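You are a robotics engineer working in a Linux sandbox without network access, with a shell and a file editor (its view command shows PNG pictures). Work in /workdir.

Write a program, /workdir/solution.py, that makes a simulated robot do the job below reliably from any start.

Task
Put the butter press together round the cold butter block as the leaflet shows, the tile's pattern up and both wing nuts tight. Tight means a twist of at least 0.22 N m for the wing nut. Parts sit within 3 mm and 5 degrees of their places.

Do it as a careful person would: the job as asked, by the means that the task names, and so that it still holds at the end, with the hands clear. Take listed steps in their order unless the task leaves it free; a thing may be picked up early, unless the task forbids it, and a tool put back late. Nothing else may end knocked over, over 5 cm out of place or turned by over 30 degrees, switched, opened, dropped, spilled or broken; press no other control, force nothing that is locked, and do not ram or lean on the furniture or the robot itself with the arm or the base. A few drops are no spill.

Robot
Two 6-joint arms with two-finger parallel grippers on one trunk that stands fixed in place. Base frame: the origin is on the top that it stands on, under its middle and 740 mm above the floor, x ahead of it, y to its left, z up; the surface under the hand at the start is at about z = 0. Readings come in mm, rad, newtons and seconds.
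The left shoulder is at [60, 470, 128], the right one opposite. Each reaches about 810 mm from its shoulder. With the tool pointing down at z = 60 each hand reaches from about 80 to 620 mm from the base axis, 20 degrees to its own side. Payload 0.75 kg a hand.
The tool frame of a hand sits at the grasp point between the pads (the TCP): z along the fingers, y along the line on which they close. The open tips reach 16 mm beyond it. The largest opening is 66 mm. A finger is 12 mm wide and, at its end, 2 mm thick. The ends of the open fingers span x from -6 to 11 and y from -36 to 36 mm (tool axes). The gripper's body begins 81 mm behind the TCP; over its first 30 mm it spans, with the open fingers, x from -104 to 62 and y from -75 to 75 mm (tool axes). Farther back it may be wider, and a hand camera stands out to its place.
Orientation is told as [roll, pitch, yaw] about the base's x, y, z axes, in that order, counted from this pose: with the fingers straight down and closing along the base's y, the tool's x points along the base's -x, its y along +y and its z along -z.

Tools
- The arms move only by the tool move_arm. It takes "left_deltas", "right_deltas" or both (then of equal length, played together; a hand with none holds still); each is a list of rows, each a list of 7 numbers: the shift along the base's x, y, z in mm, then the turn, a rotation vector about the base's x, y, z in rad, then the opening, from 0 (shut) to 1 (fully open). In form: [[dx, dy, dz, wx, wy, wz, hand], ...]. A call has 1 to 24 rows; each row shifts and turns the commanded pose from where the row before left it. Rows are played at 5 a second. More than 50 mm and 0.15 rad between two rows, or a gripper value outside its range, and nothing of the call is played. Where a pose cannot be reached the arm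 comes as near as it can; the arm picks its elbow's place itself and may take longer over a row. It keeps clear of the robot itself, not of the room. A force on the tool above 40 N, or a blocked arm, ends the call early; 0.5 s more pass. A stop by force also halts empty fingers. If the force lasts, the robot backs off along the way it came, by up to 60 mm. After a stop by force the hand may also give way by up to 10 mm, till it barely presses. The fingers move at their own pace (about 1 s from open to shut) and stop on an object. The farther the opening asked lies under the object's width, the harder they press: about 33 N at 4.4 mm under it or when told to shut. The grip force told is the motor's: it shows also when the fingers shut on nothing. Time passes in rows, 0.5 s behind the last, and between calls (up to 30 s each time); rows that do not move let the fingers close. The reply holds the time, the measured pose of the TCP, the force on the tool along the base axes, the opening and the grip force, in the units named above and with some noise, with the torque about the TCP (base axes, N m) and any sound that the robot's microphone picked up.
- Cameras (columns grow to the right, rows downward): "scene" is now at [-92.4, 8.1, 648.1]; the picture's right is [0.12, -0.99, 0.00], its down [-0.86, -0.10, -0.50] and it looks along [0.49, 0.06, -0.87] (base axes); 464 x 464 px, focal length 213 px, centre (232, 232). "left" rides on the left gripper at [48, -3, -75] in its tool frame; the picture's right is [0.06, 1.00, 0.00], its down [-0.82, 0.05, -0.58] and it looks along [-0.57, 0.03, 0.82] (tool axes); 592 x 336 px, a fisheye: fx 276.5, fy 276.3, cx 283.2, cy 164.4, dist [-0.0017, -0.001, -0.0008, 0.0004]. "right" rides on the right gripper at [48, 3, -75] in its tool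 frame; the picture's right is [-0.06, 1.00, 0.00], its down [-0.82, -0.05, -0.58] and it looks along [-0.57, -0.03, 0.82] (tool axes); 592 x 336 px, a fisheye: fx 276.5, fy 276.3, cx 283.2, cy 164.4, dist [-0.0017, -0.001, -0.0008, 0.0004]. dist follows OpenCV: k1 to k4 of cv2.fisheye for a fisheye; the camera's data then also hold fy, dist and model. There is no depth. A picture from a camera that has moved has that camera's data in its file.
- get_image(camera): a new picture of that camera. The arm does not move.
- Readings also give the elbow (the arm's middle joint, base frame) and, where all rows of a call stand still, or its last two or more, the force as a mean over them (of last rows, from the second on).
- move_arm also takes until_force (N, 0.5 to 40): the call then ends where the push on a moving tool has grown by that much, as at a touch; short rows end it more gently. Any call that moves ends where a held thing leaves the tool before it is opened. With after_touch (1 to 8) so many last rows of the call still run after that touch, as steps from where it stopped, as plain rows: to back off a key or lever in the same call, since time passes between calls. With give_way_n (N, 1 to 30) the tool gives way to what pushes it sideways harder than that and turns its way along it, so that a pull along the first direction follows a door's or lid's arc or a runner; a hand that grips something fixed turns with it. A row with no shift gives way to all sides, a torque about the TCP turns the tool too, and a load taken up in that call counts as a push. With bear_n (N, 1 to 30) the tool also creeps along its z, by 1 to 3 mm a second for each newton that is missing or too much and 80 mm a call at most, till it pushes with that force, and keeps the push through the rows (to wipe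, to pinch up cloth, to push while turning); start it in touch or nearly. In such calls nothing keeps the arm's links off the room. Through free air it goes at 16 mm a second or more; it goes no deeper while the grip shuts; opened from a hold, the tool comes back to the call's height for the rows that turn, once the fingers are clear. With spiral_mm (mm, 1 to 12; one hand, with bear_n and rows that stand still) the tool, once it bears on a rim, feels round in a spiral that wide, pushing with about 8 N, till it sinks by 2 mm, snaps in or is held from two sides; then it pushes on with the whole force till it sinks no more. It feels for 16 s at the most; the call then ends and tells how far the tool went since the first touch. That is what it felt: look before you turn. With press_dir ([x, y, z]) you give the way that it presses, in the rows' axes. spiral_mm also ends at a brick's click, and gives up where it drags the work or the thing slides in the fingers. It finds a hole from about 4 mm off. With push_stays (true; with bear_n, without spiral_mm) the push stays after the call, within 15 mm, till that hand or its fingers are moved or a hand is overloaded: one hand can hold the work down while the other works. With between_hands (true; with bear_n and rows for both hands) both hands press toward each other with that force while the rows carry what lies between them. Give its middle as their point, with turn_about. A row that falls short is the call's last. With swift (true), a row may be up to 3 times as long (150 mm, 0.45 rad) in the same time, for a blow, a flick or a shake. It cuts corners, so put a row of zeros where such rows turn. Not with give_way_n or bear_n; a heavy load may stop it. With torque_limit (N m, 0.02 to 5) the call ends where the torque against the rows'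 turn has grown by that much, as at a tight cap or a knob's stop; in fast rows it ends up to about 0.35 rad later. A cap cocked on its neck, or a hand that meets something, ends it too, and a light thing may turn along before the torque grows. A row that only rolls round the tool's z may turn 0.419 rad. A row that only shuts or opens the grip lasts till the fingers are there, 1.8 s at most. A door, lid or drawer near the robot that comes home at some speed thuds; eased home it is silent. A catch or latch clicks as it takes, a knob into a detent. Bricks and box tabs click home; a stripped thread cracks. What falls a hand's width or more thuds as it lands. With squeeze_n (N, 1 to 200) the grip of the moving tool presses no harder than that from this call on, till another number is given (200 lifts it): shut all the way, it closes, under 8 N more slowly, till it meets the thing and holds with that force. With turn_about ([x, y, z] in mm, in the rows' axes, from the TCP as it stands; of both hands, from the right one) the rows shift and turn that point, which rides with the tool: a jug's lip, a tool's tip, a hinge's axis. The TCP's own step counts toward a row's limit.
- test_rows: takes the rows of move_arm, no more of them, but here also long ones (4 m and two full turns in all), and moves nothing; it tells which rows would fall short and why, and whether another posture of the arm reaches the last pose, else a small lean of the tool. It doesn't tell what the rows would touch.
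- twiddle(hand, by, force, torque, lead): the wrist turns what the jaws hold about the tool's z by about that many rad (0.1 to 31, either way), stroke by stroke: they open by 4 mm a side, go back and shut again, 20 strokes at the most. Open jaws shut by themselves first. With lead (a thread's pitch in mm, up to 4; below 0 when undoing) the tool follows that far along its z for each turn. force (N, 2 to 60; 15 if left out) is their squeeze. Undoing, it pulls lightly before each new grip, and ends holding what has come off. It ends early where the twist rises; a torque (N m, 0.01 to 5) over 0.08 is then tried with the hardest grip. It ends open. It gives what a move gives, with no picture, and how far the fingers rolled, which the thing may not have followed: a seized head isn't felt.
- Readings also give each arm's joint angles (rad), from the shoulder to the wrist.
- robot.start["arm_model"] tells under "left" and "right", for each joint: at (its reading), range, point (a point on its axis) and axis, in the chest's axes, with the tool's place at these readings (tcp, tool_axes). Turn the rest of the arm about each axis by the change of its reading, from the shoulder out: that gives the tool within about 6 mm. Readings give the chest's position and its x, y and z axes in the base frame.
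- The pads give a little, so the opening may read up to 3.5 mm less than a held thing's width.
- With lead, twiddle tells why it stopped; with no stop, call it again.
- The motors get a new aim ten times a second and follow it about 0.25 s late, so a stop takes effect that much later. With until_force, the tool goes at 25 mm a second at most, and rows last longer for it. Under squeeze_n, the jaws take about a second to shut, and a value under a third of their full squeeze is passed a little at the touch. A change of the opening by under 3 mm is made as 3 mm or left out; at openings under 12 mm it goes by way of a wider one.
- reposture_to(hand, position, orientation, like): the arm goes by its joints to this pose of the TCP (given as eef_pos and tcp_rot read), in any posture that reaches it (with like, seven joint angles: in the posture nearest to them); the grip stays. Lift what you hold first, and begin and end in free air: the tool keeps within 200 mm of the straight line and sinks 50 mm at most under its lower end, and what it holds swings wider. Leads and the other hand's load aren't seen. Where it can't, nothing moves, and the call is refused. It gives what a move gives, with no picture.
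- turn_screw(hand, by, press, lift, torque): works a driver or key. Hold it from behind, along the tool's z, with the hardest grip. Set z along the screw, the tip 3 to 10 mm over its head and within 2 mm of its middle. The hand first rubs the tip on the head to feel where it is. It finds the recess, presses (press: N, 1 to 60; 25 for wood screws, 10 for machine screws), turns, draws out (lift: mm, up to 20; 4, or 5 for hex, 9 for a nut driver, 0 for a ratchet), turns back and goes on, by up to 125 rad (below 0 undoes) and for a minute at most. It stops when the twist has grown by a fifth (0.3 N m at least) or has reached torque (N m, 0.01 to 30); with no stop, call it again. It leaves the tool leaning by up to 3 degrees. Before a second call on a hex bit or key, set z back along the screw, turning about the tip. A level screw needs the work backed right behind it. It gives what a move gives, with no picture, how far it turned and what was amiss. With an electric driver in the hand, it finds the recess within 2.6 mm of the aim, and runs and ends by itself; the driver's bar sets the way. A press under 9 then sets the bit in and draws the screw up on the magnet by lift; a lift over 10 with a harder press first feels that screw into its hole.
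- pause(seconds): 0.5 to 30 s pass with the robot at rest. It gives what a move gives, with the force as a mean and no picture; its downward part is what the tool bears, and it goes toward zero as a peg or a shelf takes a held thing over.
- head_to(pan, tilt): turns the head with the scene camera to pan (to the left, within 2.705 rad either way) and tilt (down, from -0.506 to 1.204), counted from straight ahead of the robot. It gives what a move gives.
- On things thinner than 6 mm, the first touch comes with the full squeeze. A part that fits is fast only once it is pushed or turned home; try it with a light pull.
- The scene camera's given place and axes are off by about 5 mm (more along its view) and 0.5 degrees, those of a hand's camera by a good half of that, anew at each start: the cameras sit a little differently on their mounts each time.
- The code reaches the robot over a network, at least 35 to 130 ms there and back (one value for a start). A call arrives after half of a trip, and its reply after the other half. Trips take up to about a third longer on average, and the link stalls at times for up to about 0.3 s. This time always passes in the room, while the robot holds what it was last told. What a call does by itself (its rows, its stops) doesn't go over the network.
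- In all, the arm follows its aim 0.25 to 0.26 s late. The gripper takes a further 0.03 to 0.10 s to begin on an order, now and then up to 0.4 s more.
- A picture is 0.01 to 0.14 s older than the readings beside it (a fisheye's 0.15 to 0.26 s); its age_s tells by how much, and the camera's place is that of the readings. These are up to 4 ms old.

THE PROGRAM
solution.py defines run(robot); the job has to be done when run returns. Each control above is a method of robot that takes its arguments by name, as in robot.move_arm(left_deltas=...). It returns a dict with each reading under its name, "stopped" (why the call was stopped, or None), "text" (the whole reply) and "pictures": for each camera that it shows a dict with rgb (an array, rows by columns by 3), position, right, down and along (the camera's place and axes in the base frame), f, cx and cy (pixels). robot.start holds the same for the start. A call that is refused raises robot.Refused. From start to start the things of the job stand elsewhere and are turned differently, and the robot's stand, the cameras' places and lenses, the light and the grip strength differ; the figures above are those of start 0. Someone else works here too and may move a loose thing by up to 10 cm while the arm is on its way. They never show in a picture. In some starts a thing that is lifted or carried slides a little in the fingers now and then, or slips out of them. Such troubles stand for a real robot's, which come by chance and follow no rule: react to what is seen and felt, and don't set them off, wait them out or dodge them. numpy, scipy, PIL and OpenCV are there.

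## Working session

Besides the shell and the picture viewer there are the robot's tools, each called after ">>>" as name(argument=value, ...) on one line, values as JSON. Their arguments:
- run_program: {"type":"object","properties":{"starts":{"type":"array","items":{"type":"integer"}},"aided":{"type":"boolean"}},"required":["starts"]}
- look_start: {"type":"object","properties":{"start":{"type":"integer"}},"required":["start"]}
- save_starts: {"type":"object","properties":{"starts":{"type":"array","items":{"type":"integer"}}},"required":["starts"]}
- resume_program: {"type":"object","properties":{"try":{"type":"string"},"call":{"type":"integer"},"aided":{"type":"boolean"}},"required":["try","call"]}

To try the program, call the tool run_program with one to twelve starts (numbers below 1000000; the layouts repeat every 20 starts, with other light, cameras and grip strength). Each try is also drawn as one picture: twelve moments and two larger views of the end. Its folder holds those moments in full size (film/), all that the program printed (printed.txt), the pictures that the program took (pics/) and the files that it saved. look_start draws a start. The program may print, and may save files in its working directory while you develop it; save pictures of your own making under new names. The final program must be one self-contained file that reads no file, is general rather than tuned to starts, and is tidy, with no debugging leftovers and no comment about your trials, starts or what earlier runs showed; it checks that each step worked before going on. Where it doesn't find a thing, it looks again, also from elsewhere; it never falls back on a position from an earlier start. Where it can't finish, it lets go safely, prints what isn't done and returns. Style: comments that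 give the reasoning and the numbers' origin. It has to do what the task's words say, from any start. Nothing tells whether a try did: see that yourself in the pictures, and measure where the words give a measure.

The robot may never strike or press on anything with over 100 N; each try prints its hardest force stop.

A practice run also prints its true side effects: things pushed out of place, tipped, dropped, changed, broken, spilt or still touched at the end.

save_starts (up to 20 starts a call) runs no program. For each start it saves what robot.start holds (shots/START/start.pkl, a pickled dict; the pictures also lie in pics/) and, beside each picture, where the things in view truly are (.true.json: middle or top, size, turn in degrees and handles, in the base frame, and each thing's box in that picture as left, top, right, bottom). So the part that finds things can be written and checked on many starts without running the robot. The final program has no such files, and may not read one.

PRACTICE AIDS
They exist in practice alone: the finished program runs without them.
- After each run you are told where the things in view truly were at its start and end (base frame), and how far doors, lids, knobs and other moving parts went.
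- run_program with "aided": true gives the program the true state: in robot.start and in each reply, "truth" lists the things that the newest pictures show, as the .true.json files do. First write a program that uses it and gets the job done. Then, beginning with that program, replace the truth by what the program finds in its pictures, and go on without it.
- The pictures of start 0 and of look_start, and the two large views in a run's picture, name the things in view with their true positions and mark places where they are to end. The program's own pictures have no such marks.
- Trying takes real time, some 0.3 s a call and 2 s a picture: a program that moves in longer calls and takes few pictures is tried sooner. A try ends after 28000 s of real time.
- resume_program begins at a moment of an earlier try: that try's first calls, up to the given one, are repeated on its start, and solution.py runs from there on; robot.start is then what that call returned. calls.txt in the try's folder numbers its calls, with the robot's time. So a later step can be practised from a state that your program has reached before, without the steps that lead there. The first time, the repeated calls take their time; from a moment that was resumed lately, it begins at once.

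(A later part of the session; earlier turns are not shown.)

```bash
cd /workdir/dev; cat p4_hand.py; cat p3_parts.py
```

```text
from p3_parts import *  # DEV

# ---------------------------------------------------------------------------
# A hand: its camera, its calibration and its moves
# ---------------------------------------------------------------------------

# How far the joints' true angles may lie from their readings (one sigma).
OFFSET_DOUBT = np.array([0.015, 0.012, 0.012, 0.06, 0.03, 0.05])
VERBOSE = False  # DEV
ANY_POSE = np.array([0.1, 0.1, 0.1, 9, 9, 9])
TURN_ROUND = np.array([0, 0.022, 0.008, 0, 0.008, 0])
CLEAR_HEIGHT = ROD_TOP + 30


class Hand(Arm):
    def __init__(self, robot, side, readings):
        super().__init__(robot, side, readings)
        data = robot.start["pictures"][side]
        left, _, right = np.linalg.svd(np.transpose([data["right"], data["down"], data["along"]]))
        self.mount = inv(self.read()) @ pose(left @ right, data["position"])
        # The kind of part that it holds, and that part's pose in the tool's axes.
        self.held, self.grip = None, np.eye(4)
        # The fingers' opening when they took it.
        self.span = 0.0
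        # Where this hand sees the base. The two hands differ by some mm.
        self.base = None
        self.outward = np.sign(self.shoulder[1])

    def snap(self):
        picture = Picture(self.robot.get_image(camera=self.side)["pictures"][self.side], self.tool @ self.mount)
        picture.hand, picture.read, picture.width = self, self.read(), self.width
        return picture

    def look(self):
        picture = self.snap()
        mask_fingers(picture, self.tool, picture.width)
        return picture

    def hold(self, grip):
        """Notes how the load sits. The pads centre it and square it up, so
        only its shifts along them and its turn between them are taken."""
        about = shift(*(self.grip @ shift(*self.held.shape.middle))[:3, 3])
        _, pitch, _, x, _, z = six(inv(about) @ grip @ inv(self.grip) @ about)
        self.grip = about @ nudge([0, pitch, 0, x, 0, z]) @ inv(about) @ self.grip

    def has_lost(self):
        return bool(self.held) and self.width < 0.6 * self.span

    def update(self, pictures):
        """Tells pictures anew where they were taken from."""
        for picture in pictures:
            picture.camera = self.true(picture.read) @ self.mount

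    def find_mount(self, pictures):
        """Finds where the camera sits from the open fingers in its pictures.
        In the mean of several, only the fingers stay sharp."""
        mean = Picture(dict(pictures[0].data, rgb=np.mean([p.rgb for p in pictures], 0, np.float32)), self.mount)
        found = search([mean], finger_edges(pictures[0].width), np.eye(4), [0.005] * 3 + [3] * 3)
        if found.score > 0.6:
            self.mount = inv(found.place) @ self.mount
        self.update(pictures)
        for picture in pictures:
            mask_fingers(picture, self.true(picture.read), picture.width)

    def gap(self, point):
        """How far a point is from the shoulder, seen from above."""
        return np.linalg.norm(point[:2] - self.shoulder[:2])

    def strain(self, tool):
        """How awkward a pose is for the arm."""
        q = self.joints(tool)
        return 100 * (not self.reaches(tool)) + max(self.stretch(tool) - 560, 0) / 10 + 0.3 * q[5] ** 2 + q[3] ** 2

    @property
    def foot(self):
        """What leads the way down, in the tool's axes."""
        return self.grip @ shift(z=self.held.foot) if self.held else shift(z=17)

    def within_reach(self, aim):
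        """A commanded pose, leaned about its foot as far as the arm needs."""
        foot = shift(*(aim @ self.foot)[:3, 3])
        out = aim[:2, 3] - self.shoulder[:2]
        axis = np.array([out[1], -out[0], 0]) / np.linalg.norm(out)
        for lean in np.arange(0, 1.0, 0.01):
            leaned = foot @ turn(*lean * axis) @ inv(foot) @ aim
            if self.stretch(leaned) < 594 and self.joints(leaned)[4] < JOINT_HIGH[4]:
                return leaned
        return aim

    def play(self, aims, *arguments, **options):
        aims = [self.within_reach(aim) for aim in aims]
        try:
            return super().play(aims, *arguments, **options)
        except Slip:
            # It also stops so for a part that is set down or let go.
            if self.held:
                raise
            return super().play(aims[-1:], *arguments, **options)

    def line(self, start, goal, pitch=30):
        count = int(distance(start, goal) / pitch) + 1
        return [self.within_reach(between(start, goal, (i + 1) / count)) for i in range(count)]

    def raised(self, aim, height):
        """A commanded pose, lifted till fingers and load are above a height."""
        load = [apply(self.grip, self.held.shape.points)] if self.held else []
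        lowest = apply(self.true(aim), np.vstack([BODY_CORNERS, TIP_CORNERS, *load]))[:, 2].min()
        return shift(z=max(height - lowest, 0)) @ aim

    def route(self, goal, height):
        """The commanded poses up to a height, across, and down to a pose. The
        way down is slow, so that a force stop would come in time."""
        start, goal = self.aim, self.command(goal)
        up, down = self.line(start, self.raised(start, height)), self.line(goal, self.raised(goal, height), 18)
        return up, self.swing(up[-1], down[-1]), down[-2::-1] + [self.within_reach(goal)]

    def travel(self, goal, opening=None, height=CLEAR_HEIGHT):
        self.play(sum(self.route(goal, height), []), opening, still=2)

    def park(self):
        spot = shift(260, 450 * self.outward, 260) @ pointing_down()
        if distance(self.tool, spot) > 30:
            self.travel(spot)

    def settle(self, goal, opening=None, rise=10.0, within=0.3, tries=4):
        """Comes to a pose precisely. Friction holds each joint short of its
        command, so every try backs off and lets all joints arrive from the
        side that they keep on the way down; what is missing is added. Arrivals
        scatter by about 0.5 mm, so a small miss is only half believed."""
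        goal = self.within_reach(self.command(goal))
        q = self.joints(goal)
        way = np.where(self.joints(shift(z=-10) @ goal) - q < -0.001, -1, 1)
        back = shift(z=rise) @ self.forward(q - way * TAKE_UP)
        for _ in range(tries):
            self.play([back, back] + [between(back, goal, share) for share in (0.55, 0.85, 1)], opening, still=2)
            miss = six(inv(goal @ self.foot) @ self.read() @ self.foot)
            size = np.linalg.norm(miss * [30, 30, 60, 1, 1, 0.3])
            self.aim = between(goal, self.read(), 1 if size > 2 else 0.5)
            if VERBOSE: print("   settle", (miss * [1e3, 1e3, 1e3, 1, 1, 1]).round(2))  # DEV
            if size < within:
                break

    def slide(self, step, opening=None, pace=10.0, still=2, **options):
        """Shifts the command by a step in the robot's axes."""
        self.play(self.line(self.aim, shift(*step) @ self.aim), opening, still, pace, **options)

    def rise(self, height, pace=8.0):
        """Lifts the tool straight up after a way down. The joints that turn
        round first cross their friction together, else the tool veers by 5 mm."""
        goal, q = self.tool[2, 3] + height, self.joints(self.aim)
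        way = np.sign(np.round(self.joints(shift(z=10) @ self.aim) - q, 3))
        start = self.forward(q + way * TURN_ROUND)
        self.play([start] + self.line(start, shift(z=height) @ start), pace=pace, still=0)
        if self.tool[2, 3] < goal - 3:
            self.slide((0, 0, goal - self.tool[2, 3]), pace=pace, still=0)


# One look at a thing: the hand, its joint readings, the thing's middle in the
# tool's axes, and the weights that make a miss there a number of sigmas.
Sighting = namedtuple("Sighting", "hand joints local weight")


def sighting(picture, shape, found):
    # Beyond a fit's own doubt, the arm's play moves the camera by this much.
    doubt = np.linalg.inv(found.told + 1e-3 * np.eye(6)) + np.diag(np.square([0.002] * 3 + [0.4] * 3))
    return Sighting(picture.hand, picture.hand.joints(picture.read),
                    picture.hand.mount @ inv(picture.camera) @ found.place @ shift(*shape.middle),
                    np.linalg.cholesky(np.linalg.inv(doubt)).T)


def calibrate(hands, things):
    """Finds the joint offsets under which things that lie on the table are
    seen level, at its height, and in one place from every side. Each thing
    comes as its shape and its sightings. Returns their poses."""
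    count = 6 * len(hands)
    start = np.r_[np.ravel([hand.offsets for hand in hands]), np.zeros(4 * len(things))]
    scale = np.r_[np.tile(OFFSET_DOUBT, len(hands)), [10, 10, 1, 0.03] * len(things)]

    def seen(view, x):
        return view.hand.forward(view.joints + x[:count].reshape(-1, 6)[hands.index(view.hand)]) @ view.local

    first = [flat(seen(views[0], start) @ shift(*-shape.middle)) for shape, views in things]

    def places(x):
        return [shift(*step[:3]) @ place @ turn(z=step[3]) for place, step in zip(first, x[count:].reshape(-1, 4))]

    def misses(x):
        result = [(x / scale)[:count], x[count + 2::4]]
        for (shape, views), place in zip(things, places(x)):
            result += [view.weight @ six(inv(seen(view, x)) @ place @ shift(*shape.middle)) for view in views]
        return np.concatenate(result)

    x = least_squares(misses, start, x_scale=scale, loss="soft_l1", f_scale=2, max_nfev=30).x
    for hand, offsets in zip(hands, x[:count].reshape(-1, 6)):
        hand.offsets = offsets
    return places(x)
from p2_vision import *  # DEV

# ---------------------------------------------------------------------------
# The parts. Sizes in mm, measured in the hand cameras' pictures. Each part's
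# origin is under its middle, with x along its length and z up.
# ---------------------------------------------------------------------------

BOTH = (-1, 1)
MAT_TOP, BASE_TOP, FLOOR, BUTTER_TOP, ROD_TOP = 8.0, 30.0, 22.0, 76.0, 136.5
# A nut slides down a rod's bare end to the thread, and is screwed to the collar.
THREAD_TOP, COLLAR_TOP, PITCH = 125.5, 118.0, 1.25
ROD_X, SLOT_Y, NOTCH_X, HOLE_X, HOLE_Y = 100.0, 34.0, 56.0, 28.0, 48.0


def box(half_x, half_y, low, high, x=0.0, y=0.0):
    return [(x - half_x, low), (x + half_x, low), (x + half_x, high), (x - half_x, high)], y - half_y, y + half_y


def base_with(*plates):
    slots = [box(78.5, 6.45, FLOOR, BASE_TOP, y=i * SLOT_Y) for i in BOTH]
    return Shape([box(125, 68, 3, BASE_TOP), *plates], cuts=[box(49.5, 25.3, FLOOR, BASE_TOP), *slots],
                 rounds=[(i * ROD_X, 0, 3.8, BASE_TOP, ROD_TOP) for i in BOTH],
                 bores=[(i * HOLE_X, j * HOLE_Y, 4.8, 12, BASE_TOP) for i in BOTH for j in BOTH], spacing=4)


BASE, BASE_AND_BAR = base_with(), base_with(box(117.9, 16, 91.7, 106))
# The tile's twelve printed ovals, as short tangents, fix its pose better than
# its pale outline does, and they show only while the pattern is up.
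TILE = Shape([box(48.3, 24.6, 0.5, 20)], lines=[
    [(i * x + 4.1 * np.cos(a + da), j * 7.5 + 4.9 * np.sin(a + da), 20) for da in (-0.12, 0.12)]
    for i in BOTH for j in BOTH for x in (12.5, 22.5, 32.5) for a in np.arange(6) * np.pi / 3])
BUTTER = Shape([box(45.1, 23.3, 0.5, 33.3)])
LONG_BOARD = Shape([box(77.9, 6, 0, 64)], cuts=[box(6.5, 6, 36, 64, x=i * NOTCH_X) for i in BOTH])
END_BOARD = Shape([box(53.8, 6, 0, 56)], cuts=[box(6.6, 6, 0, 28.8, x=i * SLOT_Y) for i in BOTH])
PEG = Shape(rounds=[(0, 0, 4.6, 0, 18), (0, 0, 6.9, 18, 61.7)], spacing=1.5)
BAR = Shape([box(48, 26.4, 0.5, 15.7), box(117.9, 16, 15.7, 30)], bores=[(i * ROD_X, 0, 4.8, 15.7, 30) for i in BOTH])
COLLAR = Shape(rounds=[(0, 0, 13, 0, 12)], bores=[(0, 0, 4.5, 0, 12)], spacing=1.5)
WING = np.array([(7, 2.6), (16.6, 5.3), (22, 13.4), (21, 24), (14, 25), (7, 13)])
NUT = Shape([(WING, -1.5, 1.5), (WING[::-1] * (-1, 1), -1.5, 1.5)], rounds=[(0, 0, 8.6, 0, 12)],
            bores=[(0, 0, 4.2, 0, 12)], spacing=1.5)
MAT, SLAB = Shape([box(130, 140, 0, MAT_TOP)], spacing=6), Shape([box(125, 68, 0, BASE_TOP)])
# The leaflet is an A3 card that leans back by 30 degrees. It is known by its
# sides and by its dark plan of the press; its origin is under its foot.
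CARD = apply(turn(y=0.53), [(0, y, z) for y in range(-210, 211, 15) for z in range(0, 316, 15)])
LEAFLET = Shape(spacing=5, lines=apply(turn(y=0.53), [[(0, i * 210, 30), (0, i * 210, 200)] for i in BOTH]
                                       + [[(0, y, 16), (0, y, 86)] for y in (-61, -189)]
                                       + [[(0, -61, z), (0, -189, z)] for z in (16, 86)]))

# A finger in the tool's axes, with y counted outward from its pad: the tip's
# near and far corner, and points far up the outer and the inner edge.
FINGER = np.array([[8.82, 0.34, 17.4], [-0.98, -0.11, 16.2], [18.38, 23.88, -32.6], [-20.82, 5.53, -37.39]])


def finger(points, side, width):
    return (np.asarray(points, float) + (0, width / 2, 0)) * (1, side, 1)


def finger_edges(width):
    lines = []
    for side in BOTH:
        near, far, outer, inner = finger(FINGER, side, width)
        for a, b, first, last in ((near, outer, 0.04, 0.88), (near, far, 0.12, 0.88), (far, inner, 0.04, 1)):
            lines.append((a + first * (b - a), a + last * (b - a)))
    return Shape(lines=lines, spacing=1.5)


def mask_fingers(picture, tool, width):
    """Takes the fingers out of a picture's free part: the blade, and the boss
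    and carrier behind it, which fill the picture's lower corners."""
    blade = [*FINGER, (-30, 9, -62), (-30, 40, -66), (20, 4, -48)]
    boss = [(25.5, 0, -42), (25.5, 29, -42), (25.5, 29, -56), (25.5, 0, -56), (20, 29, -36), (20, 0, -36),
            (-5, 4, -66), (0, 70, -68), (20, 50, -62)]
    for side in BOTH:
        for corners in (blade, boss):
            corners = finger(corners, side, width)
            along = corners[:, None] + np.linspace(0, 1, 5)[:, None, None, None] * (corners - corners[:, None])
            picture.free = picture.cover(apply(tool, along.reshape(-1, 3)))


# The tips' corners, and the corners of the gripper's body and of its camera.
TIP_CORNERS = [(x, 2, 17) for x in (-1, 9)]
BODY_CORNERS = np.array([(x, side * y, z) for side in BOTH for x, y, z in (
    (-104, 30, -81), (-104, 30, -111), (-30, 75, -81), (30, 75, -81), (65, 25, -63), (65, 25, -111))])


def gripper_depth(points, opening):
    """How deep points (tool axes) lie in the room that the gripper takes up,
    the gap between its fingers included. Below zero they lie outside."""
    x, y, back = points[:, 0], np.abs(points[:, 1]), 17 - points[:, 2]
    fingers = [back, 110 - back, x + 1 + 0.37 * back, 9 + 0.3 * back - x, opening / 2 + 2 + 0.46 * back - y]
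    body = [back - 90, 230 - back, x + 104, 65 - x, 75 - y]
    return np.maximum(np.min(fingers, 0), np.min(body, 0))


def tips(x=0, y=0, z=0, yaw=0, lean=0):
    """The tool's pose with the middle of its fingertips at a point."""
    return shift(x, y, z) @ pointing_down(yaw, lean) @ shift(x=-4, z=-17)


@dataclass(eq=False)
class Kind:
    """A kind of part, and how it is found, taken and put in."""
    name: str
    shape: Shape
    side: str               # the hand on whose side it is laid out
    seats: list             # its places, counted from the base
    grip: np.ndarray        # the tool's pose on it for putting it in
    width: float            # its width there
    opening: float          # the fingers' opening on the way to it
    entry: float            # how far over its seat it first meets the press
    hover: float            # how far over its seat it is clear of everything
    loose: float = 2.5      # how far over its seat it is safely in
    drop: float = 3.0       # how far over its seat it may be let go
    foot: float = 0.0       # the height on it that first meets the press
    lean: tuple = (0.02, 0.03)  # how it leans outward, along x and y, to go in
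    aside: tuple = (0, 0)   # how far outward it is held meanwhile
    sweep: tuple = (9, 5.5)  # how far it is wiggled, first outward along x
    symmetry: int = 2       # in how many turns about z it looks the same
    turns: int = 2          # in how many turns about z it may go in
    squeeze: float = 200    # the most that it may be squeezed with, in N
    own_eye: bool = False   # whether the hand that holds it sees it well
    tint: tuple = ANY_TINT
    plain: float = 0.5      # the score of a fit at which it counts as seen
    seated: float = 0.55    # the same in its seat, whose own edges add to it
    rests: tuple = ()       # other ways to lie, each with the regrips it needs
    steady: float = 0.1     # how far off such a way it may be set down
    pinches: tuple = ()     # pairs of points at which it can be turned over
    room: float = 14        # by how much the fingers open beyond them

    def __post_init__(self):
        self.rests = [(np.eye(4), 0), *self.rests]
        self.ups = np.array([[*(rest @ spin)[2, :3], regrips]
                             for rest, regrips in self.rests for spin in ring(self.symmetry)])

    def shown(self, pictures):
        """Pictures as they show this kind best. Glare washes the butter's top
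        out to the white of the table, but a trace of yellow stays."""
        return [picture.yellowed() for picture in pictures] if self.shape is BUTTER else pictures

    def alike(self, rest):
        """In how many turns about the vertical it looks the same at a rest."""
        return self.symmetry if abs(rest[2, 2]) > 0.99 else 1

    def unrest(self, ups):
        """For directions (part axes) that are to point up: 10 for each regrip
        that would be left to do, and up to 4 for being set down askew."""
        askew = np.arccos(np.clip(ups @ self.ups[:, :3].T, -1, 1)) / self.steady
        return np.min(10 * self.ups[:, 3] + 4 * askew + 40 * (askew > 1), -1)


def across(half, *places):
    """Pinches across y at some (x, z)."""
    return [[(x, -half, z), (x, half, z)] for x, z in places]


def all_round(radius, z):
    return [apply(spin, across(radius, (0, z))[0]) for spin in ring(12, np.pi)]


def ears(inner, outer, z):
    """Pinches between a board's notches and its ends."""
    return [[(i * inner, 0, z), (i * outer, 0, z)] for i in BOTH]


QUARTER = np.pi / 2
ON_END, ON_SIDE = turn(y=QUARTER), turn(x=QUARTER)
# In the leaflet's order. The grips on the tile and the butter lean so that
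# the gripper's body passes the rods. The butter breaks under a full grip. The
# pegs are held so that the fingers' narrower side faces the boards.
KINDS = [
    Kind("pattern tile", TILE, "right", [shift(z=FLOOR)], tips(z=10.5, lean=0.19), 50, 66, entry=8, hover=13,
         own_eye=True, seated=0.5, rests=[(ON_END, 1), (ON_SIDE, 2), (turn(y=np.pi), 2)], steady=0.13,
         pinches=across(24.6, (-36, 10), (36, 10)) + [[(x, 0, 0), (x, 0, 20)] for x in (-30, 30)]),
    Kind("butter", BUTTER, "right", [shift(z=42)], tips(z=14, lean=0.1), 48, 66, entry=0, hover=6,
         lean=(0, 0), sweep=(0, 0), squeeze=8, plain=0.35,
         rests=[(ON_END, 1), (ON_SIDE, 2)], steady=0.2,
         pinches=across(23.3, (-25, 17), (25, 17)) + [[(x, 0, 0), (x, 0, 33)] for x in (-20, 20)]),
    Kind("long board", LONG_BOARD, "left", [shift(0, i * SLOT_Y, FLOOR) for i in BOTH], tips(z=54), 12, 30,
         entry=8, hover=60, lean=(0.015, 0.06), aside=(-1, 1.5),
         rests=[(ON_SIDE, 1)], pinches=ears(62.5, 77.9, 52), room=7),
    Kind("end board", END_BOARD, "left", [shift(i * NOTCH_X, 0, BASE_TOP) @ turn(z=QUARTER) for i in BOTH],
         tips(z=45), 12, 30, entry=56, hover=61, loose=22, drop=22, lean=(0.06, 0.015),
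         rests=[(ON_SIDE, 1)], pinches=ears(40.6, 53.8, 12), room=7),
    Kind("peg", PEG, "left", [shift(i * HOLE_X, j * HOLE_Y, 12) @ turn(z=j * QUARTER) for j in BOTH for i in BOTH],
         tips(x=2.5, z=38), 14, 30, entry=18, hover=79, loose=11, lean=(-0.13, 0.01), aside=(2.5, 0.3), sweep=(-9, 0),
         symmetry=24, turns=1, own_eye=True, tint=((0.2, 1.0), (-1.0, 1.0)), seated=0.45,
         rests=[(ON_SIDE, 1)], pinches=all_round(6.9, 45)),
    Kind("plunger bar", BAR, "right", [shift(z=76)], tips(z=18.5), 32, 54,
         entry=45, hover=50, loose=7, foot=15.7, lean=(0.01, 0.06)),
    Kind("collar", COLLAR, "right", [shift(i * ROD_X, 0, 106) @ turn(z=QUARTER) for i in BOTH], tips(z=2), 26, 42,
         entry=30.5, hover=37, loose=22, lean=(-0.2, 0), aside=(-2.5, 0), sweep=(9, 2), symmetry=24, own_eye=True,
         tint=((-0.02, 0.06), (-0.05, 0.06)), seated=0.42, rests=[(turn(x=0.55), 1), (ON_SIDE, 1)], steady=0.5,
         pinches=all_round(13, 6)),
    Kind("wing nut", NUT, "right", [shift(i * ROD_X, 0, THREAD_TOP) @ turn(z=QUARTER) for i in BOTH],
         tips(x=-2, z=1.5), 17, 34, entry=11, hover=17, loose=4.5, lean=(-0.2, 0), aside=(-2.5, 0), sweep=(9, 2),
         own_eye=True, tint=((-0.02, 0.2), (0.13, 1.0)), seated=0.45, steady=0.55,
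         rests=[(ON_SIDE @ turn(z=roll), 1) for roll in (0, 0.35, -0.35)] + [(turn(x=2.05), 1), (turn(x=np.pi), 2)],
         pinches=[[(-22, 0, 13), (22, 0, 13)], [(0, 0, 0), (0, 0, 12)]]),
]


@dataclass(eq=False)
class Part:
    """A part's pose counts from the robot while it is loose, and from the base
    once it is put in."""
    kind: Kind
    place: np.ndarray

    @property
    def middle(self):
        return apply(self.place, self.kind.shape.middle)

    @property
    def points(self):
        return apply(self.place, self.kind.shape.points)

    def has_colour(self, shown):
        """A plain block's edges fit many things, so some of the butter must be
        clearly yellow; in glare that is only its shaded side."""
        if self.kind.shape is not BUTTER:
            return True
        inside = np.concatenate([picture.rgb[picture.free > picture.cover(self.points, 1), 0] for picture in shown])
        return np.sum(inside > 120) > 0.04 * len(inside)
```

```bash
cd /workdir/dev; cat p2_vision.py; cat slide.py bench.py harness.py aid.py head.txt
```

```text
from p1_arm import *  # DEV

# ---------------------------------------------------------------------------
# Shapes, and fitting their edges to a picture
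# ---------------------------------------------------------------------------


class Shape:
    """A solid of plates (a convex outline in x and z, counterclockwise, and its
    two faces' y) and upright cylinders (x, y, radius, z0, z1), less cuts and
    bores of the same kinds, with points strewn along its edges."""

    def __init__(self, plates=(), rounds=(), cuts=(), bores=(), lines=(), spacing=3.0):
        self.rounds = np.reshape([*rounds, *bores], (-1, 5)).astype(float)
        self.signs = np.repeat([1, -1, 1, -1], [len(plates), len(cuts), len(rounds), len(bores)])
        self.flanks, self.spacing = rounds, spacing
        faces, seams = [], []
        for outline, *sides in (*plates, *cuts):
            near, far = (np.insert(np.array(outline, float), 1, y, axis=1) for y in sides)
            along = np.roll(near, -1, axis=0) - near
            out = np.cross((0, 1, 0), along) / np.linalg.norm(along, axis=1, keepdims=True)
            planes = np.r_[np.c_[out, np.sum(out * near, 1)], [(0, -1, 0, -sides[0]), (0, 1, 0, sides[1])]]
            faces.append(np.resize(planes, (8, 4)))
            for i in range(len(near)):
                seams += [(near[i], near[i] + along[i], out[i], planes[-2, :3]),
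                          (far[i], far[i] + along[i], out[i], planes[-1, :3]), (near[i], far[i], out[i], out[i - 1])]
        self.faces = np.reshape(faces, (-1, 8, 4))
        points, ways = [], []
        for a, b, first, second in seams:
            on, way = self.strew(a, b)
            keep = self.is_edge(on, first, second)
            points.append(on[keep]), ways.append(way[keep])
        for x, y, radius, *levels in self.rounds:
            angle = np.linspace(0, 2 * np.pi, max(16, int(2 * np.pi * radius / spacing)), False)
            out = np.c_[np.cos(angle), np.sin(angle), 0 * angle]
            for z in levels:
                on = radius * out + (x, y, z)
                keep = self.is_edge(on, out, np.eye(3)[2])
                points.append(on[keep]), ways.append(np.cross(out, (0, 0, 1))[keep])
        for ends in lines:
            on, way = self.strew(*np.array(ends, float))
            points.append(on), ways.append(way)
        self.points, self.ways = np.vstack(points), np.vstack(ways)
        self.middle, self.half = (self.points.min(0) + self.points.max(0)) / 2, np.ptp(self.points, axis=0) / 2

    def strew(self, a, b):
        length = np.linalg.norm(b - a)
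        count = max(2, int(length / self.spacing))
        share = (np.arange(count)[:, None] + 0.5) / count
        return a + share * (b - a), np.tile((b - a) / length, (count, 1))

    def across_faces(self, vectors):
        return np.tensordot(vectors, self.faces[..., :3], (1, 2))

    def holds(self, points):
        p = points[:, None]
        in_plate = np.all(self.across_faces(points) < self.faces[..., 3], axis=2)
        x, y, radius, low, high = self.rounds.T
        in_round = (np.hypot(p[..., 0] - x, p[..., 1] - y) < radius) & (p[..., 2] > low) & (p[..., 2] < high)
        return np.c_[in_plate, in_round] @ self.signs > 0

    def is_edge(self, points, a, b):
        """Of the four quarters round a true edge, one or three are solid."""
        return sum(self.holds(points + 0.1 * (i * a + j * b)) * 1 for i in (-1, 1) for j in (-1, 1)) % 2 == 1

    def hides(self, points, eye):
        """Whether the line of sight to each point runs through the solid."""
        p, ray = points[:, None], (eye - points + 1e-6)[:, None]
        outward = self.across_faces(ray[:, 0])
        cross = (self.faces[..., 3] - self.across_faces(points)) / outward
        enter, leave = np.where(outward < 0, cross, 0).max(2), np.where(outward > 0, cross, 1).min(2)
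        off, flat = p[..., :2] - self.rounds[:, :2], ray[..., :2]
        square = np.sum(flat * flat, 2)
        middle = -np.sum(off * flat, 2) / square
        half = np.sqrt(np.maximum(middle ** 2 - (np.sum(off * off, 2) - self.rounds[:, 2] ** 2) / square, 0))
        a, b = (self.rounds[:, 3] - p[..., 2]) / ray[..., 2], (self.rounds[:, 4] - p[..., 2]) / ray[..., 2]
        enter = np.c_[enter, np.maximum(middle - half, np.minimum(a, b))]
        leave = np.c_[leave, np.minimum(middle + half, np.maximum(a, b))]
        inside = np.maximum(np.minimum(leave, 1) - np.maximum(enter, 0), 0) @ self.signs
        return inside * np.linalg.norm(ray[:, 0], axis=1) > 0.3

    def edges(self, eye):
        """The edge points that an eye sees, and the way the edge runs at each."""
        points, ways = [self.points], [self.ways]
        for x, y, radius, low, high in self.flanks:
            toward = np.arctan2(eye[1] - y, eye[0] - x)
            aside = np.arccos(min(1, radius / (np.hypot(eye[0] - x, eye[1] - y) + 1e-6)))
            for angle in (toward - aside, toward + aside):
                foot = np.array([x + radius * np.cos(angle), y + radius * np.sin(angle), 0])
                on, way = self.strew(foot + (0, 0, low), foot + (0, 0, high))
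                points.append(on), ways.append(way)
        points, ways = np.vstack(points), np.vstack(ways)
        seen = ~self.hides(points, eye)
        return points[seen], ways[seen]


def sample(image, pixels, how=cv2.INTER_LINEAR):
    """The image's values at an array of pixel places (a by b by 2)."""
    return cv2.remap(image, pixels.astype(np.float32), None, how)


# A fit's pose; the share of the edges in view that agree with it; the share
# of the edges that are in view; and what it tells, as an information matrix.
Fit = namedtuple("Fit", "place score share told")
# A tint is a range of red less green and one of green less blue, both as
# shares of the sum of the three.
ANY_TINT = (-1.0, 1.0), (-1.0, 1.0)


class Picture:
    """A hand camera's picture, and where the camera was."""

    def __init__(self, data, camera=np.eye(4)):
        self.data, self.camera, self.rgb = data, camera, data["rgb"]
        self.focal, self.centre = np.float32([[data["f"], data["fy"]], [data["cx"], data["cy"]]])
        self.dist = np.float32(data["dist"])
        # The lens leaves the corners black, beyond about 1.06 rad from the axis.
        self.free = np.zeros(self.rgb.shape[:2], np.uint8)
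        cv2.circle(self.free, tuple(map(int, self.centre)), int(1.06 * data["f"]), 1, -1)
        self.free[:3] = self.free[-3:] = self.free[:, :3] = self.free[:, -3:] = 0
        # Shapes, with their poses, that may stand in front of what is looked for.
        self.others = []

    def project(self, points):
        return self.lens(apply(inv(self.camera), points))

    def lens(self, points):
        """Pixels of points in the camera's axes, by OpenCV's fisheye model."""
        radius = np.hypot(points[..., 0], points[..., 1]) + 1e-9
        angle = np.arctan2(radius, points[..., 2])
        k, square = self.dist, np.minimum(angle * angle, 1.7)
        bent = angle * (1 + square * (k[0] + square * (k[1] + square * (k[2] + square * k[3]))))
        return points[..., :2] * (bent / radius)[..., None] * self.focal + self.centre

    def cover(self, points, margin=3):
        """The free part of the picture, less the outline round these points."""
        hull = cv2.convexHull(np.rint(self.project(points)).astype(np.int32))
        free = cv2.fillConvexPoly(self.free.copy(), hull, 0)
        return cv2.polylines(free, [hull], True, 0, 2 * margin)

    def outline(self, shape, place):
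        """A shape's edge points in free view, their pixels and normals, and
        their share of all that face the camera."""
        points, ways = shape.edges((inv(place) @ self.camera)[:3, 3])
        pixels = self.project(apply(place, points))
        along = self.project(apply(place, points + 0.1 * ways)) - pixels
        along /= np.linalg.norm(along, axis=1, keepdims=True) + 1e-12
        seen = sample(self.free, pixels[None], cv2.INTER_NEAREST)[0] > 0
        for other, where in self.others:
            seen[seen] = ~other.hides(apply(inv(where) @ place, points[seen]), (inv(where) @ self.camera)[:3, 3])
        return points[seen], pixels[seen], along[seen] @ [[0, 1], [-1, 0]], seen.mean()

    def near(self, tint):
        """1 within 3 px of a tint, else 0."""
        red, green, blue = cv2.GaussianBlur(np.float32(self.rgb), (0, 0), 1).transpose(2, 0, 1)
        chroma = np.dstack([red - green, green - blue]) / (red + green + blue + 30)[..., None]
        return cv2.dilate(cv2.inRange(chroma, *zip(*tint)), np.ones((7, 7))) / np.float32(255)

    def yellowed(self):
        """A copy in greys that tell how yellow each pixel is. Butter has 20 to
        60 levels less blue than red and green; a halo in glare has up to 8."""
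        red, green, blue = cv2.GaussianBlur(np.float32(self.rgb), (0, 0), 0.7).transpose(2, 0, 1)
        yellow = cv2.morphologyEx((red + green) / 2 - blue - 1.8 * np.abs(red - green), cv2.MORPH_OPEN, np.ones((3, 3)))
        picture = copy(self)
        picture.rgb = np.dstack([20 + 200 * np.clip((yellow - 1) / 50, 0, 1) ** 0.7] * 3)
        return picture

    @lru_cache(maxsize=12)
    def slopes(self, blur=0):
        """The slopes of the three colours to the right and downward. They
        count against the brightness round them, so that shade hides no edge."""
        if blur:
            return [cv2.GaussianBlur(image, (0, 0), blur) for image in self.slopes()]
        rgb = np.float32(self.rgb)
        smooth = cv2.GaussianBlur(rgb, (0, 0), 0.7)
        gain = 20 / (cv2.GaussianBlur(rgb @ np.full(3, 1 / 3, np.float32), (0, 0), 6)[..., None] + 40)
        return [cv2.Sobel(smooth, -1, 1, 0) * gain, cv2.Sobel(smooth, -1, 0, 1) * gain]

    def match(self, pixels, normals, reach):
        """For each edge point, how far along its normal the picture has an
        edge (a near and strong one is preferred), how clear that is, and on
        which side it is brighter."""
        steps = np.arange(-2 * reach - 1, 2 * reach + 1.1, 0.5)
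        across = pixels[:, None] + steps[:, None] * normals[:, None]
        along = normals[:, None] @ [[0, 1], [-1, 0]]
        slope_across = sum(sample(image, across + offset * along, cv2.INTER_CUBIC) * normals[:, axis, None, None]
                           for offset in (-1, 0, 1) for axis, image in enumerate(self.slopes()))
        strength = np.linalg.norm(slope_across, axis=2) / 3
        before, here, after = strength[:, :-2], strength[:, 1:-1], strength[:, 2:]
        merit = ((here > before) & (here >= after)) * here / (here + 10) * np.exp(-0.5 * (steps[1:-1] / reach) ** 2)
        best = np.arange(len(pixels)), merit.argmax(1)
        before, here, after, found = before[best], here[best], after[best], merit[best] > 0
        offset = steps[best[1] + 1] + found * 0.25 * (before - after) / np.minimum(before - 2 * here + after, -1e-6)
        bright_side = slope_across[best[0], best[1] + 1].sum(1) / (27 ** 0.5 * here + 1e-6)
        return offset, found * here ** 2 / (here ** 2 + 25), bright_side


def fit(pictures, shape, guess, doubt, start=None, farthest=2.5):
    """The pose near a guess at which a shape's edges lie on the pictures'.
    `doubt` is the guess's spread: three turns and three shifts, along the
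    shape's axes and about its middle."""
    # A seventh unknown is how far bright faces spill over their edges, in px.
    place, prior = guess if start is None else start, np.diag(1 / np.square([*doubt, 0.25]))
    middle = shift(*shape.middle)
    for reach in (*np.geomspace(farthest, 1, int(2 * farthest) + 1), 1):
        rows, shares = [], []
        for picture in pictures:
            points, pixels, normals, share = picture.outline(shape, place)
            shares.append(share)
            if len(points) >= 12:
                offset, clear, bright_side = picture.match(pixels, normals, reach)
                moved = picture.project(apply(place, points[:, None] + 0.01 * np.eye(3)))
                pull = np.einsum("nij,nj->ni", moved - pixels[:, None], normals) / 0.01
                # Neighbouring points err alike, so all count as 60 of 0.4 px.
                worth = np.full(len(points), min(1, 60 / len(points)) / 0.4 ** 2)
                rows.append(np.c_[offset, clear, worth, np.cross(points - shape.middle, pull), pull, -bright_side])
        if not rows:
            return Fit(guess, 0.0, 0.0, np.zeros((6, 6)))
        (offset, clear, worth), jacobian = np.vstack(rows)[:, :3].T, np.vstack(rows)[:, 3:]
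        step, away = np.zeros(7), np.r_[six(inv(guess @ middle) @ place @ middle), 0]
        for _ in range(3):
            weight = worth * clear / (1 + (2 * (offset - jacobian @ step) / reach) ** 2)
            told = jacobian.T @ (weight[:, None] * jacobian)
            step = np.linalg.solve(told + prior, jacobian.T @ (weight * offset) - prior @ away)
        place = place @ middle @ nudge(step[:6]) @ inv(middle)
    return Fit(place, float(np.mean(clear * np.exp(-(offset - jacobian @ step) ** 2))), max(shares), told[:6, :6])


def lattice(pictures, shape, guess, doubt, size=20000, tries=4):
    """Tries a lattice of poses out to twice the doubt. Returns the best few
    that differ, as (merit, pose), and the lattice's pitch in px."""
    views = []
    for picture in pictures:
        points, pixels, normals, _ = picture.outline(shape, guess)
        if len(points) >= 12:
            every = slice(None, None, len(points) * len(pictures) // 120 + 1)
            views.append((picture, points[every] - shape.middle, pixels[every], normals[every]))
    if not views:
        return [(0.0, guess)], 1.5
    middle = guess @ shift(*shape.middle)
    # How the points move across their edges with each of the six freedoms;
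    # the lattice runs along the mixes of these that move them most.
    nudged = [middle @ nudge(step) for step in 0.01 * np.diag(doubt)]
    moves = np.hstack([[np.sum((picture.project(apply(place, points)) - pixels) * normals, 1) for place in nudged]
                       for picture, points, pixels, normals in views]).T / 0.01
    _, sizes, mixes = np.linalg.svd(moves / np.sqrt(len(moves)), full_matrices=False)
    pitch = 1.5
    while np.prod(2 * np.rint(2 * sizes / pitch) + 1) > size:
        pitch *= 1.05
    grid = np.meshgrid(*[np.arange(-n, n + 1) * 2 / (n + 0.5) for n in np.rint(2 * sizes / pitch)])
    mixed = np.stack(grid, -1).reshape(-1, 6)
    steps = mixed @ mixes * doubt
    spun = Rotation.from_rotvec(steps[:, :3]).as_matrix()
    merit = np.zeros(len(steps))
    for (picture, points, _, normals), first in product(views, range(0, len(steps), 1000)):
        some, seen = slice(first, first + 1000), inv(picture.camera) @ middle
        where = picture.lens(np.float32(points) @ np.float32(seen[:3, :3] @ spun[some]).transpose(0, 2, 1)
                             + np.float32(apply(seen, steps[some, None, 3:])))
        across = sum(sample(image, where) * np.float32(normals[:, axis, None])
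                     for axis, image in enumerate(picture.slopes(round(2 * pitch) / 4)))
        strength = np.sqrt(np.einsum("ijk,ijk->ij", across, across))
        free = sample(picture.free, where, cv2.INTER_NEAREST)
        merit[some] += np.where(free, strength / (strength + 12 / pitch), 0.2).sum(1) / len(moves)
    found = []
    for _ in range(min(tries, len(merit))):
        best = merit.argmax()
        found.append((merit[best], middle @ nudge(steps[best]) @ shift(*-shape.middle)))
        merit[np.linalg.norm((mixed - mixed[best]) * sizes, axis=1) < 2.5] = 0
    return found, pitch


def search(pictures, shape, guess, doubt, tries=4, size=20000):
    """As fit, for a guess too rough for it."""
    starts, pitch = lattice(pictures, shape, guess, doubt, size, tries)
    return best_of(fit(pictures, shape, guess, doubt, start, pitch + 1) for _, start in starts)


def best_of(fits):
    return max(fits, key=lambda found: found.score)


def orient(pictures, shape, middle, turns, doubt, tries=5):
    """As search, for a thing that may lie in any of several ways."""
    starts = [(*found[0], pitch) for found, pitch in (
        lattice(pictures, shape, shift(*middle) @ way @ shift(*-shape.middle), doubt, 1500, 1) for way in turns)]
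    starts.sort(key=lambda start: -start[0])
    return best_of(search(pictures, shape, place, np.multiply(doubt, [1, 1, 1, 0.5, 0.5, 0.5]), 2, 3000)
                   for _, place, _ in starts[:tries])


def edge_maps(pictures, grid, tint):
    """How clear an edge of each of eight directions, beside a tint, is at each
    point of a grid in the room. In the mean over the pictures, only edges that
    really lie at the grid's height stay sharp."""
    total, count = np.zeros((8, *grid.shape[:2]), np.float32), np.zeros(grid.shape[:2], np.float32)
    for picture in pictures:
        pixels = picture.project(grid).astype(np.float32)
        to_eye = picture.camera[:3, 3] - grid
        steep = to_eye[..., 2] > 0.65 * np.linalg.norm(to_eye[..., :2], axis=2)
        free = steep & (sample(picture.free, pixels, cv2.INTER_NEAREST) > 0)
        # The picture's slopes, turned from its own axes to the grid's.
        slopes = [sample(image, pixels)[free] for image in picture.slopes()]
        ways = [np.gradient(pixels, axis=axis)[free] for axis in (0, 1)]
        scale = np.sqrt(np.sum(np.square(ways), (0, 2)) / 2)[:, None] + 1e-6
        gx, gy = ((slopes[0] * way[:, :1] + slopes[1] * way[:, 1:]) / scale for way in ways)
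        xx, xy, yy = np.sum([gx * gx, gx * gy, gy * gy], 2) * sample(picture.near(tint), pixels)[free]
        for i, angle in enumerate(np.arange(8) * np.pi / 8):
            along = np.maximum((xx - yy) * np.cos(2 * angle) + 2 * xy * np.sin(2 * angle), 0) / (xx + yy + 60)
            total[i][free] += along * along
        count += free
    return (total + 0.02) / (count + 0.3)


def scan(pictures, shape, attitude, ground, count, turns=2, tint=ANY_TINT):
    """The likeliest poses of a shape on a grid of ground points, by the
    outline that it has from above. Returns (merit, pose) pairs."""
    cell = ground[1, 0, 0] - ground[0, 0, 0]
    attitude = shift(*-apply(attitude, shape.middle)[:2], -apply(attitude, shape.points)[:, 2].min()) @ attitude
    points, ways = shape.edges(apply(inv(attitude), (0, 0, 5000)))
    points, ways = apply(attitude, points), ways @ attitude[:3, :3].T
    level = np.percentile(points[:, 2], 75)
    keep = np.flatnonzero((np.abs(points[:, 2] - level) < 6) & (np.abs(ways[:, 2]) < 0.5))
    keep = keep[::len(keep) // 70 + 1]
    reach = int(np.linalg.norm(points[keep, :2], axis=1).max() / cell) + 2
    maps = [np.pad(cv2.GaussianBlur(cv2.dilate(image, np.ones((2, 2))), (0, 0), 0.6), reach)
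            for image in edge_maps(pictures, ground + (0, 0, level), tint)]
    rows, columns = ground.shape[:2]
    yaws = np.linspace(0, 2 * np.pi / turns, int(4 * reach / turns) + 1, False)
    best, best_yaw = np.zeros((2, rows, columns), np.float32)
    for yaw in yaws:
        cells = np.rint(apply(turn(z=yaw), points[keep])[:, :2] / cell).astype(int) + reach
        bins = np.rint((np.arctan2(ways[keep, 1], ways[keep, 0]) + yaw) * 8 / np.pi + 4).astype(int) % 8
        merit = sum(maps[i][x:x + rows, y:y + columns] for i, (x, y) in zip(bins, cells)) / len(keep)
        best_yaw[merit > best], best = yaw, np.maximum(merit, best)
    found = []
    for _ in range(count):
        row, column = np.unravel_index(best.argmax(), best.shape)
        found.append((best[row, column], shift(*ground[row, column]) @ turn(z=best_yaw[row, column]) @ attitude))
        cv2.circle(best, (int(column), int(row)), int(20 / cell), 0, -1)
    return found
import sys; sys.path.insert(0,'/workdir/dev')
from aid import *
def main(robot):
    job=begin(robot)
    job.persist(job.survey);job.persist(job.slide_base);job.withdraw();print(mm(job.right.base))
def run(robot): harness.go(robot,main)
import sys; sys.path.insert(0,'/workdir/dev')
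from aid import *
import p6_job
def main(robot):
    job=begin(robot)
    try: job.assemble();end='done'
    except Mishap as m: end=f'GAVE UP {m} {job.left_to_do()}'
    job.withdraw();report(job);print(end)
def run(robot): harness.go(robot,main)
"""records every call, so that a try can be replayed and examined offline"""
import pickle, sys, io, contextlib, traceback, time, cv2, numpy as np
def pack(o):
    if not isinstance(o,dict) or not o.get('pictures'): return o
    o=dict(o);o['pictures']={c:dict(p,rgb=cv2.imencode('.png',p['rgb'],[cv2.IMWRITE_PNG_COMPRESSION,1])[1]) for c,p in o['pictures'].items()};return o
def unpack(o):
    if not isinstance(o,dict) or not o.get('pictures'): return o
    o=dict(o);o['pictures']={c:dict(p,rgb=cv2.imdecode(p['rgb'],1)) for c,p in o['pictures'].items()};return o
def note(s,o):
    new=o.get('truth') or []
    if new and o.get('pictures'): s.truths=new+[t for t in s.truths if not any(n['name']==t['name'] and (np.linalg.norm(np.subtract(n['centre'],t['centre']))<25 or 'base' in t['name']) for n in new)][:40]
class Rec:
    def __init__(s,robot):
        s._r=robot;s.spent={};s.start=robot.start;s.Refused=robot.Refused;s._f=open('log.pkl','wb');s.n=0;s.last=robot.start;s.truths=[];note(s,robot.start);s._w(('start',{},pack(robot.start)))
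    def _w(s,x): pickle.dump(x,s._f);s._f.flush()
    def __getattr__(s,name):
        def call(**kw):
            s.n+=1
            t=time.time()
            try: o=getattr(s._r,name)(**kw);s.spent[name]=s.spent.get(name,0)+time.time()-t
            except s.Refused as e: s._w((name,kw,('refused',str(e))));raise
            s._w((name,kw,pack(o)));s.last=o;note(s,o);return o
        return call
def load(run):
    out=[]
    with open(run if run.endswith('.pkl') else f'/workdir/runs/{run}/log.pkl','rb') as f:
        while True:
            try: out.append(pickle.load(f))
            except (EOFError,pickle.UnpicklingError): return out
class End(BaseException): pass
class Replay:
    class Refused(Exception): pass
    def __init__(s,run,upto=10**9): s.log=load(run);s.start=unpack(s.log[0][2]);s.n=0;s.upto=upto;s.last=s.start;s.truths=[];note(s,s.start)
    def __getattr__(s,name):
        def call(**kw):
            s.n+=1
            if s.n>=len(s.log) or s.n>s.upto or s.log[s.n][0]!=name: raise End(f'{s.n} {name}')
            o=s.log[s.n][2]
            if isinstance(o,tuple): raise s.Refused(o[1])
            s.last=o;note(s,o);return unpack(o)
        return call
def go(robot,fn):
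    r=Rec(robot);t=time.time()
    with open('out.txt','w',buffering=1) as f, contextlib.redirect_stdout(f):
        try: fn(r)
        except Exception: traceback.print_exc(file=f)
    lines=open('out.txt').read().splitlines()
    print(f'{time.time()-t:.0f}s real, cpu {time.process_time():.0f}, mem {__import__("resource").getrusage(0).ru_maxrss//1024}',sum('Trouble' in l for l in lines),'troubles |',(lines[-1] if lines else '')[:200])

def save(name,robot,obj,kinds):
    class P(pickle.Pickler):
        def persistent_id(s,o):
            if isinstance(o,(Rec,Replay)): return 'robot'
            for i,k in enumerate(kinds):
                if o is k: return str(i)
    with open(f'cp_{name}.pkl','wb') as f: P(f).dump(obj)
    with open('cp.txt','a') as f: print(name,robot.n,file=f)
def restore(run,name,robot,kinds):
    class U(pickle.Unpickler):
        def persistent_load(s,i): return robot if i=='robot' else kinds[int(i)]
    return U(open(f'/workdir/runs/{run}/cp_{name}.pkl','rb')).load()
from p6_job import *
import harness,sys,os
NAMES={'pattern tile':'pattern tile','butter':'cold butter block','long board':'long side board','end board':'short end board','peg':'red peg','plunger bar':'plunger bar','collar':'spacer collar','wing nut':'wing nut'}
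class T: robot=None;seen={};job=None
def draw(job,picture,shape,place):
    picture.drawn=getattr(picture,'drawn',[])+[picture.outline(shape,place)[1]]
    im=cv2.resize(picture.rgb.astype(np.uint8),None,fx=2,fy=2,interpolation=cv2.INTER_CUBIC)
    for k,u in enumerate(picture.drawn):
        for a in u: cv2.circle(im,tuple(((a+.5)*2-.5).round().astype(int)),1,[(0,0,255),(255,0,255),(0,255,255)][k%3],-1)
    cv2.imwrite(f'm_{picture.n:04d}.jpg',im[::-1,::-1,::-1],[cv2.IMWRITE_JPEG_QUALITY,80])
def truth(part):
    """the nearest true thing of that kind, as last told"""
    tr=T.robot.truths
    if part is None: return [(t['centre'],t['yaw']) for t in tr if 'base' in t['name']][:1] or ''
    ts=[t for t in tr if t['name']==NAMES[part.kind.name]]
    if not ts: return ''
    t=min(ts,key=lambda t:np.linalg.norm(t['centre']-part.middle));d=part.middle-t['centre']
    return f"T[{d[0]:.0f},{d[1]:.0f},{d[2]:.0f}|z{t['centre'][2]:.0f} y{t['yaw']:.0f} t{t.get('tilt',0):.0f}]"
_snap=Hand.snap
def snap(self):
    p=_snap(self);p.n=self.robot.n;return p
Hand.snap=snap
DEV.draw=staticmethod(draw);DEV.truth=staticmethod(truth);DEV.save=staticmethod(lambda name,job:harness.save(name,job.robot,job,KINDS))
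def begin(robot):
    T.robot=robot;T.job=Job(robot);return T.job
def resume(run,name,robot):
    T.robot=robot;job=T.job=harness.restore(run,name,robot,KINDS);job.right.readings.update(robot.start);return job
def report(job):
    """true poses of the placed parts, counted from the true base"""
    tr=T.robot.truths;b=[t for t in tr if 'base' in t['name']]
    if not b: return
    B=shift(*b[0]['centre'][:2])@turn(z=np.radians(b[0]['yaw']))
    print('TRUE',*[f"{t['name'].split()[-1][:4]}({c[0]:.0f},{c[1]:.0f},{c[2]:.0f},t{t.get('tilt',0):.0f})" for t in tr if t['name'] in NAMES.values() for c in [apply(inv(B),t['centre'])] if abs(c[0])<125 and abs(c[1])<68])
def butter():
    tr=T.robot.truths;b=[t for t in tr if 'press base' in t['name']];u=[t for t in tr if 'block' in t['name']]
    if not b or not u: return ''
    y=np.radians((b[0]['yaw']+90)%180-90);return 'T'+str(apply(inv(shift(*b[0]['centre'][:2])@turn(z=y)),u[0]['centre'])[:2].round(1))
DEV.butter=staticmethod(butter)
"""Puts a butter press together round a cold butter block.

The order is the leaflet's: the tile with its pattern up, the butter, two long
boards, two end boards, four pegs, the plunger bar, two collars, two wing nuts.

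The arms' readings are off by up to 25 mm, and the parts have about 1 mm of play.
So all is done by the hand cameras, which fit the parts' edges:

1. A look round calibrates both arms and finds the base and the parts.
2. The base is slid to where both hands can point down at all of it.
3. Each part is inspected, turned upright if need be, and taken. Over its seat
   it is measured against the base, set lightly on the rim, and wiggled in.
   It counts as done once it is seen in its seat.
4. The nuts are screwed down in half turns, and tightened turn about.

A step that goes wrong raises a Mishap. The hands then free themselves, look
again for the base and for what is lost, and the step is done anew.
"""
```

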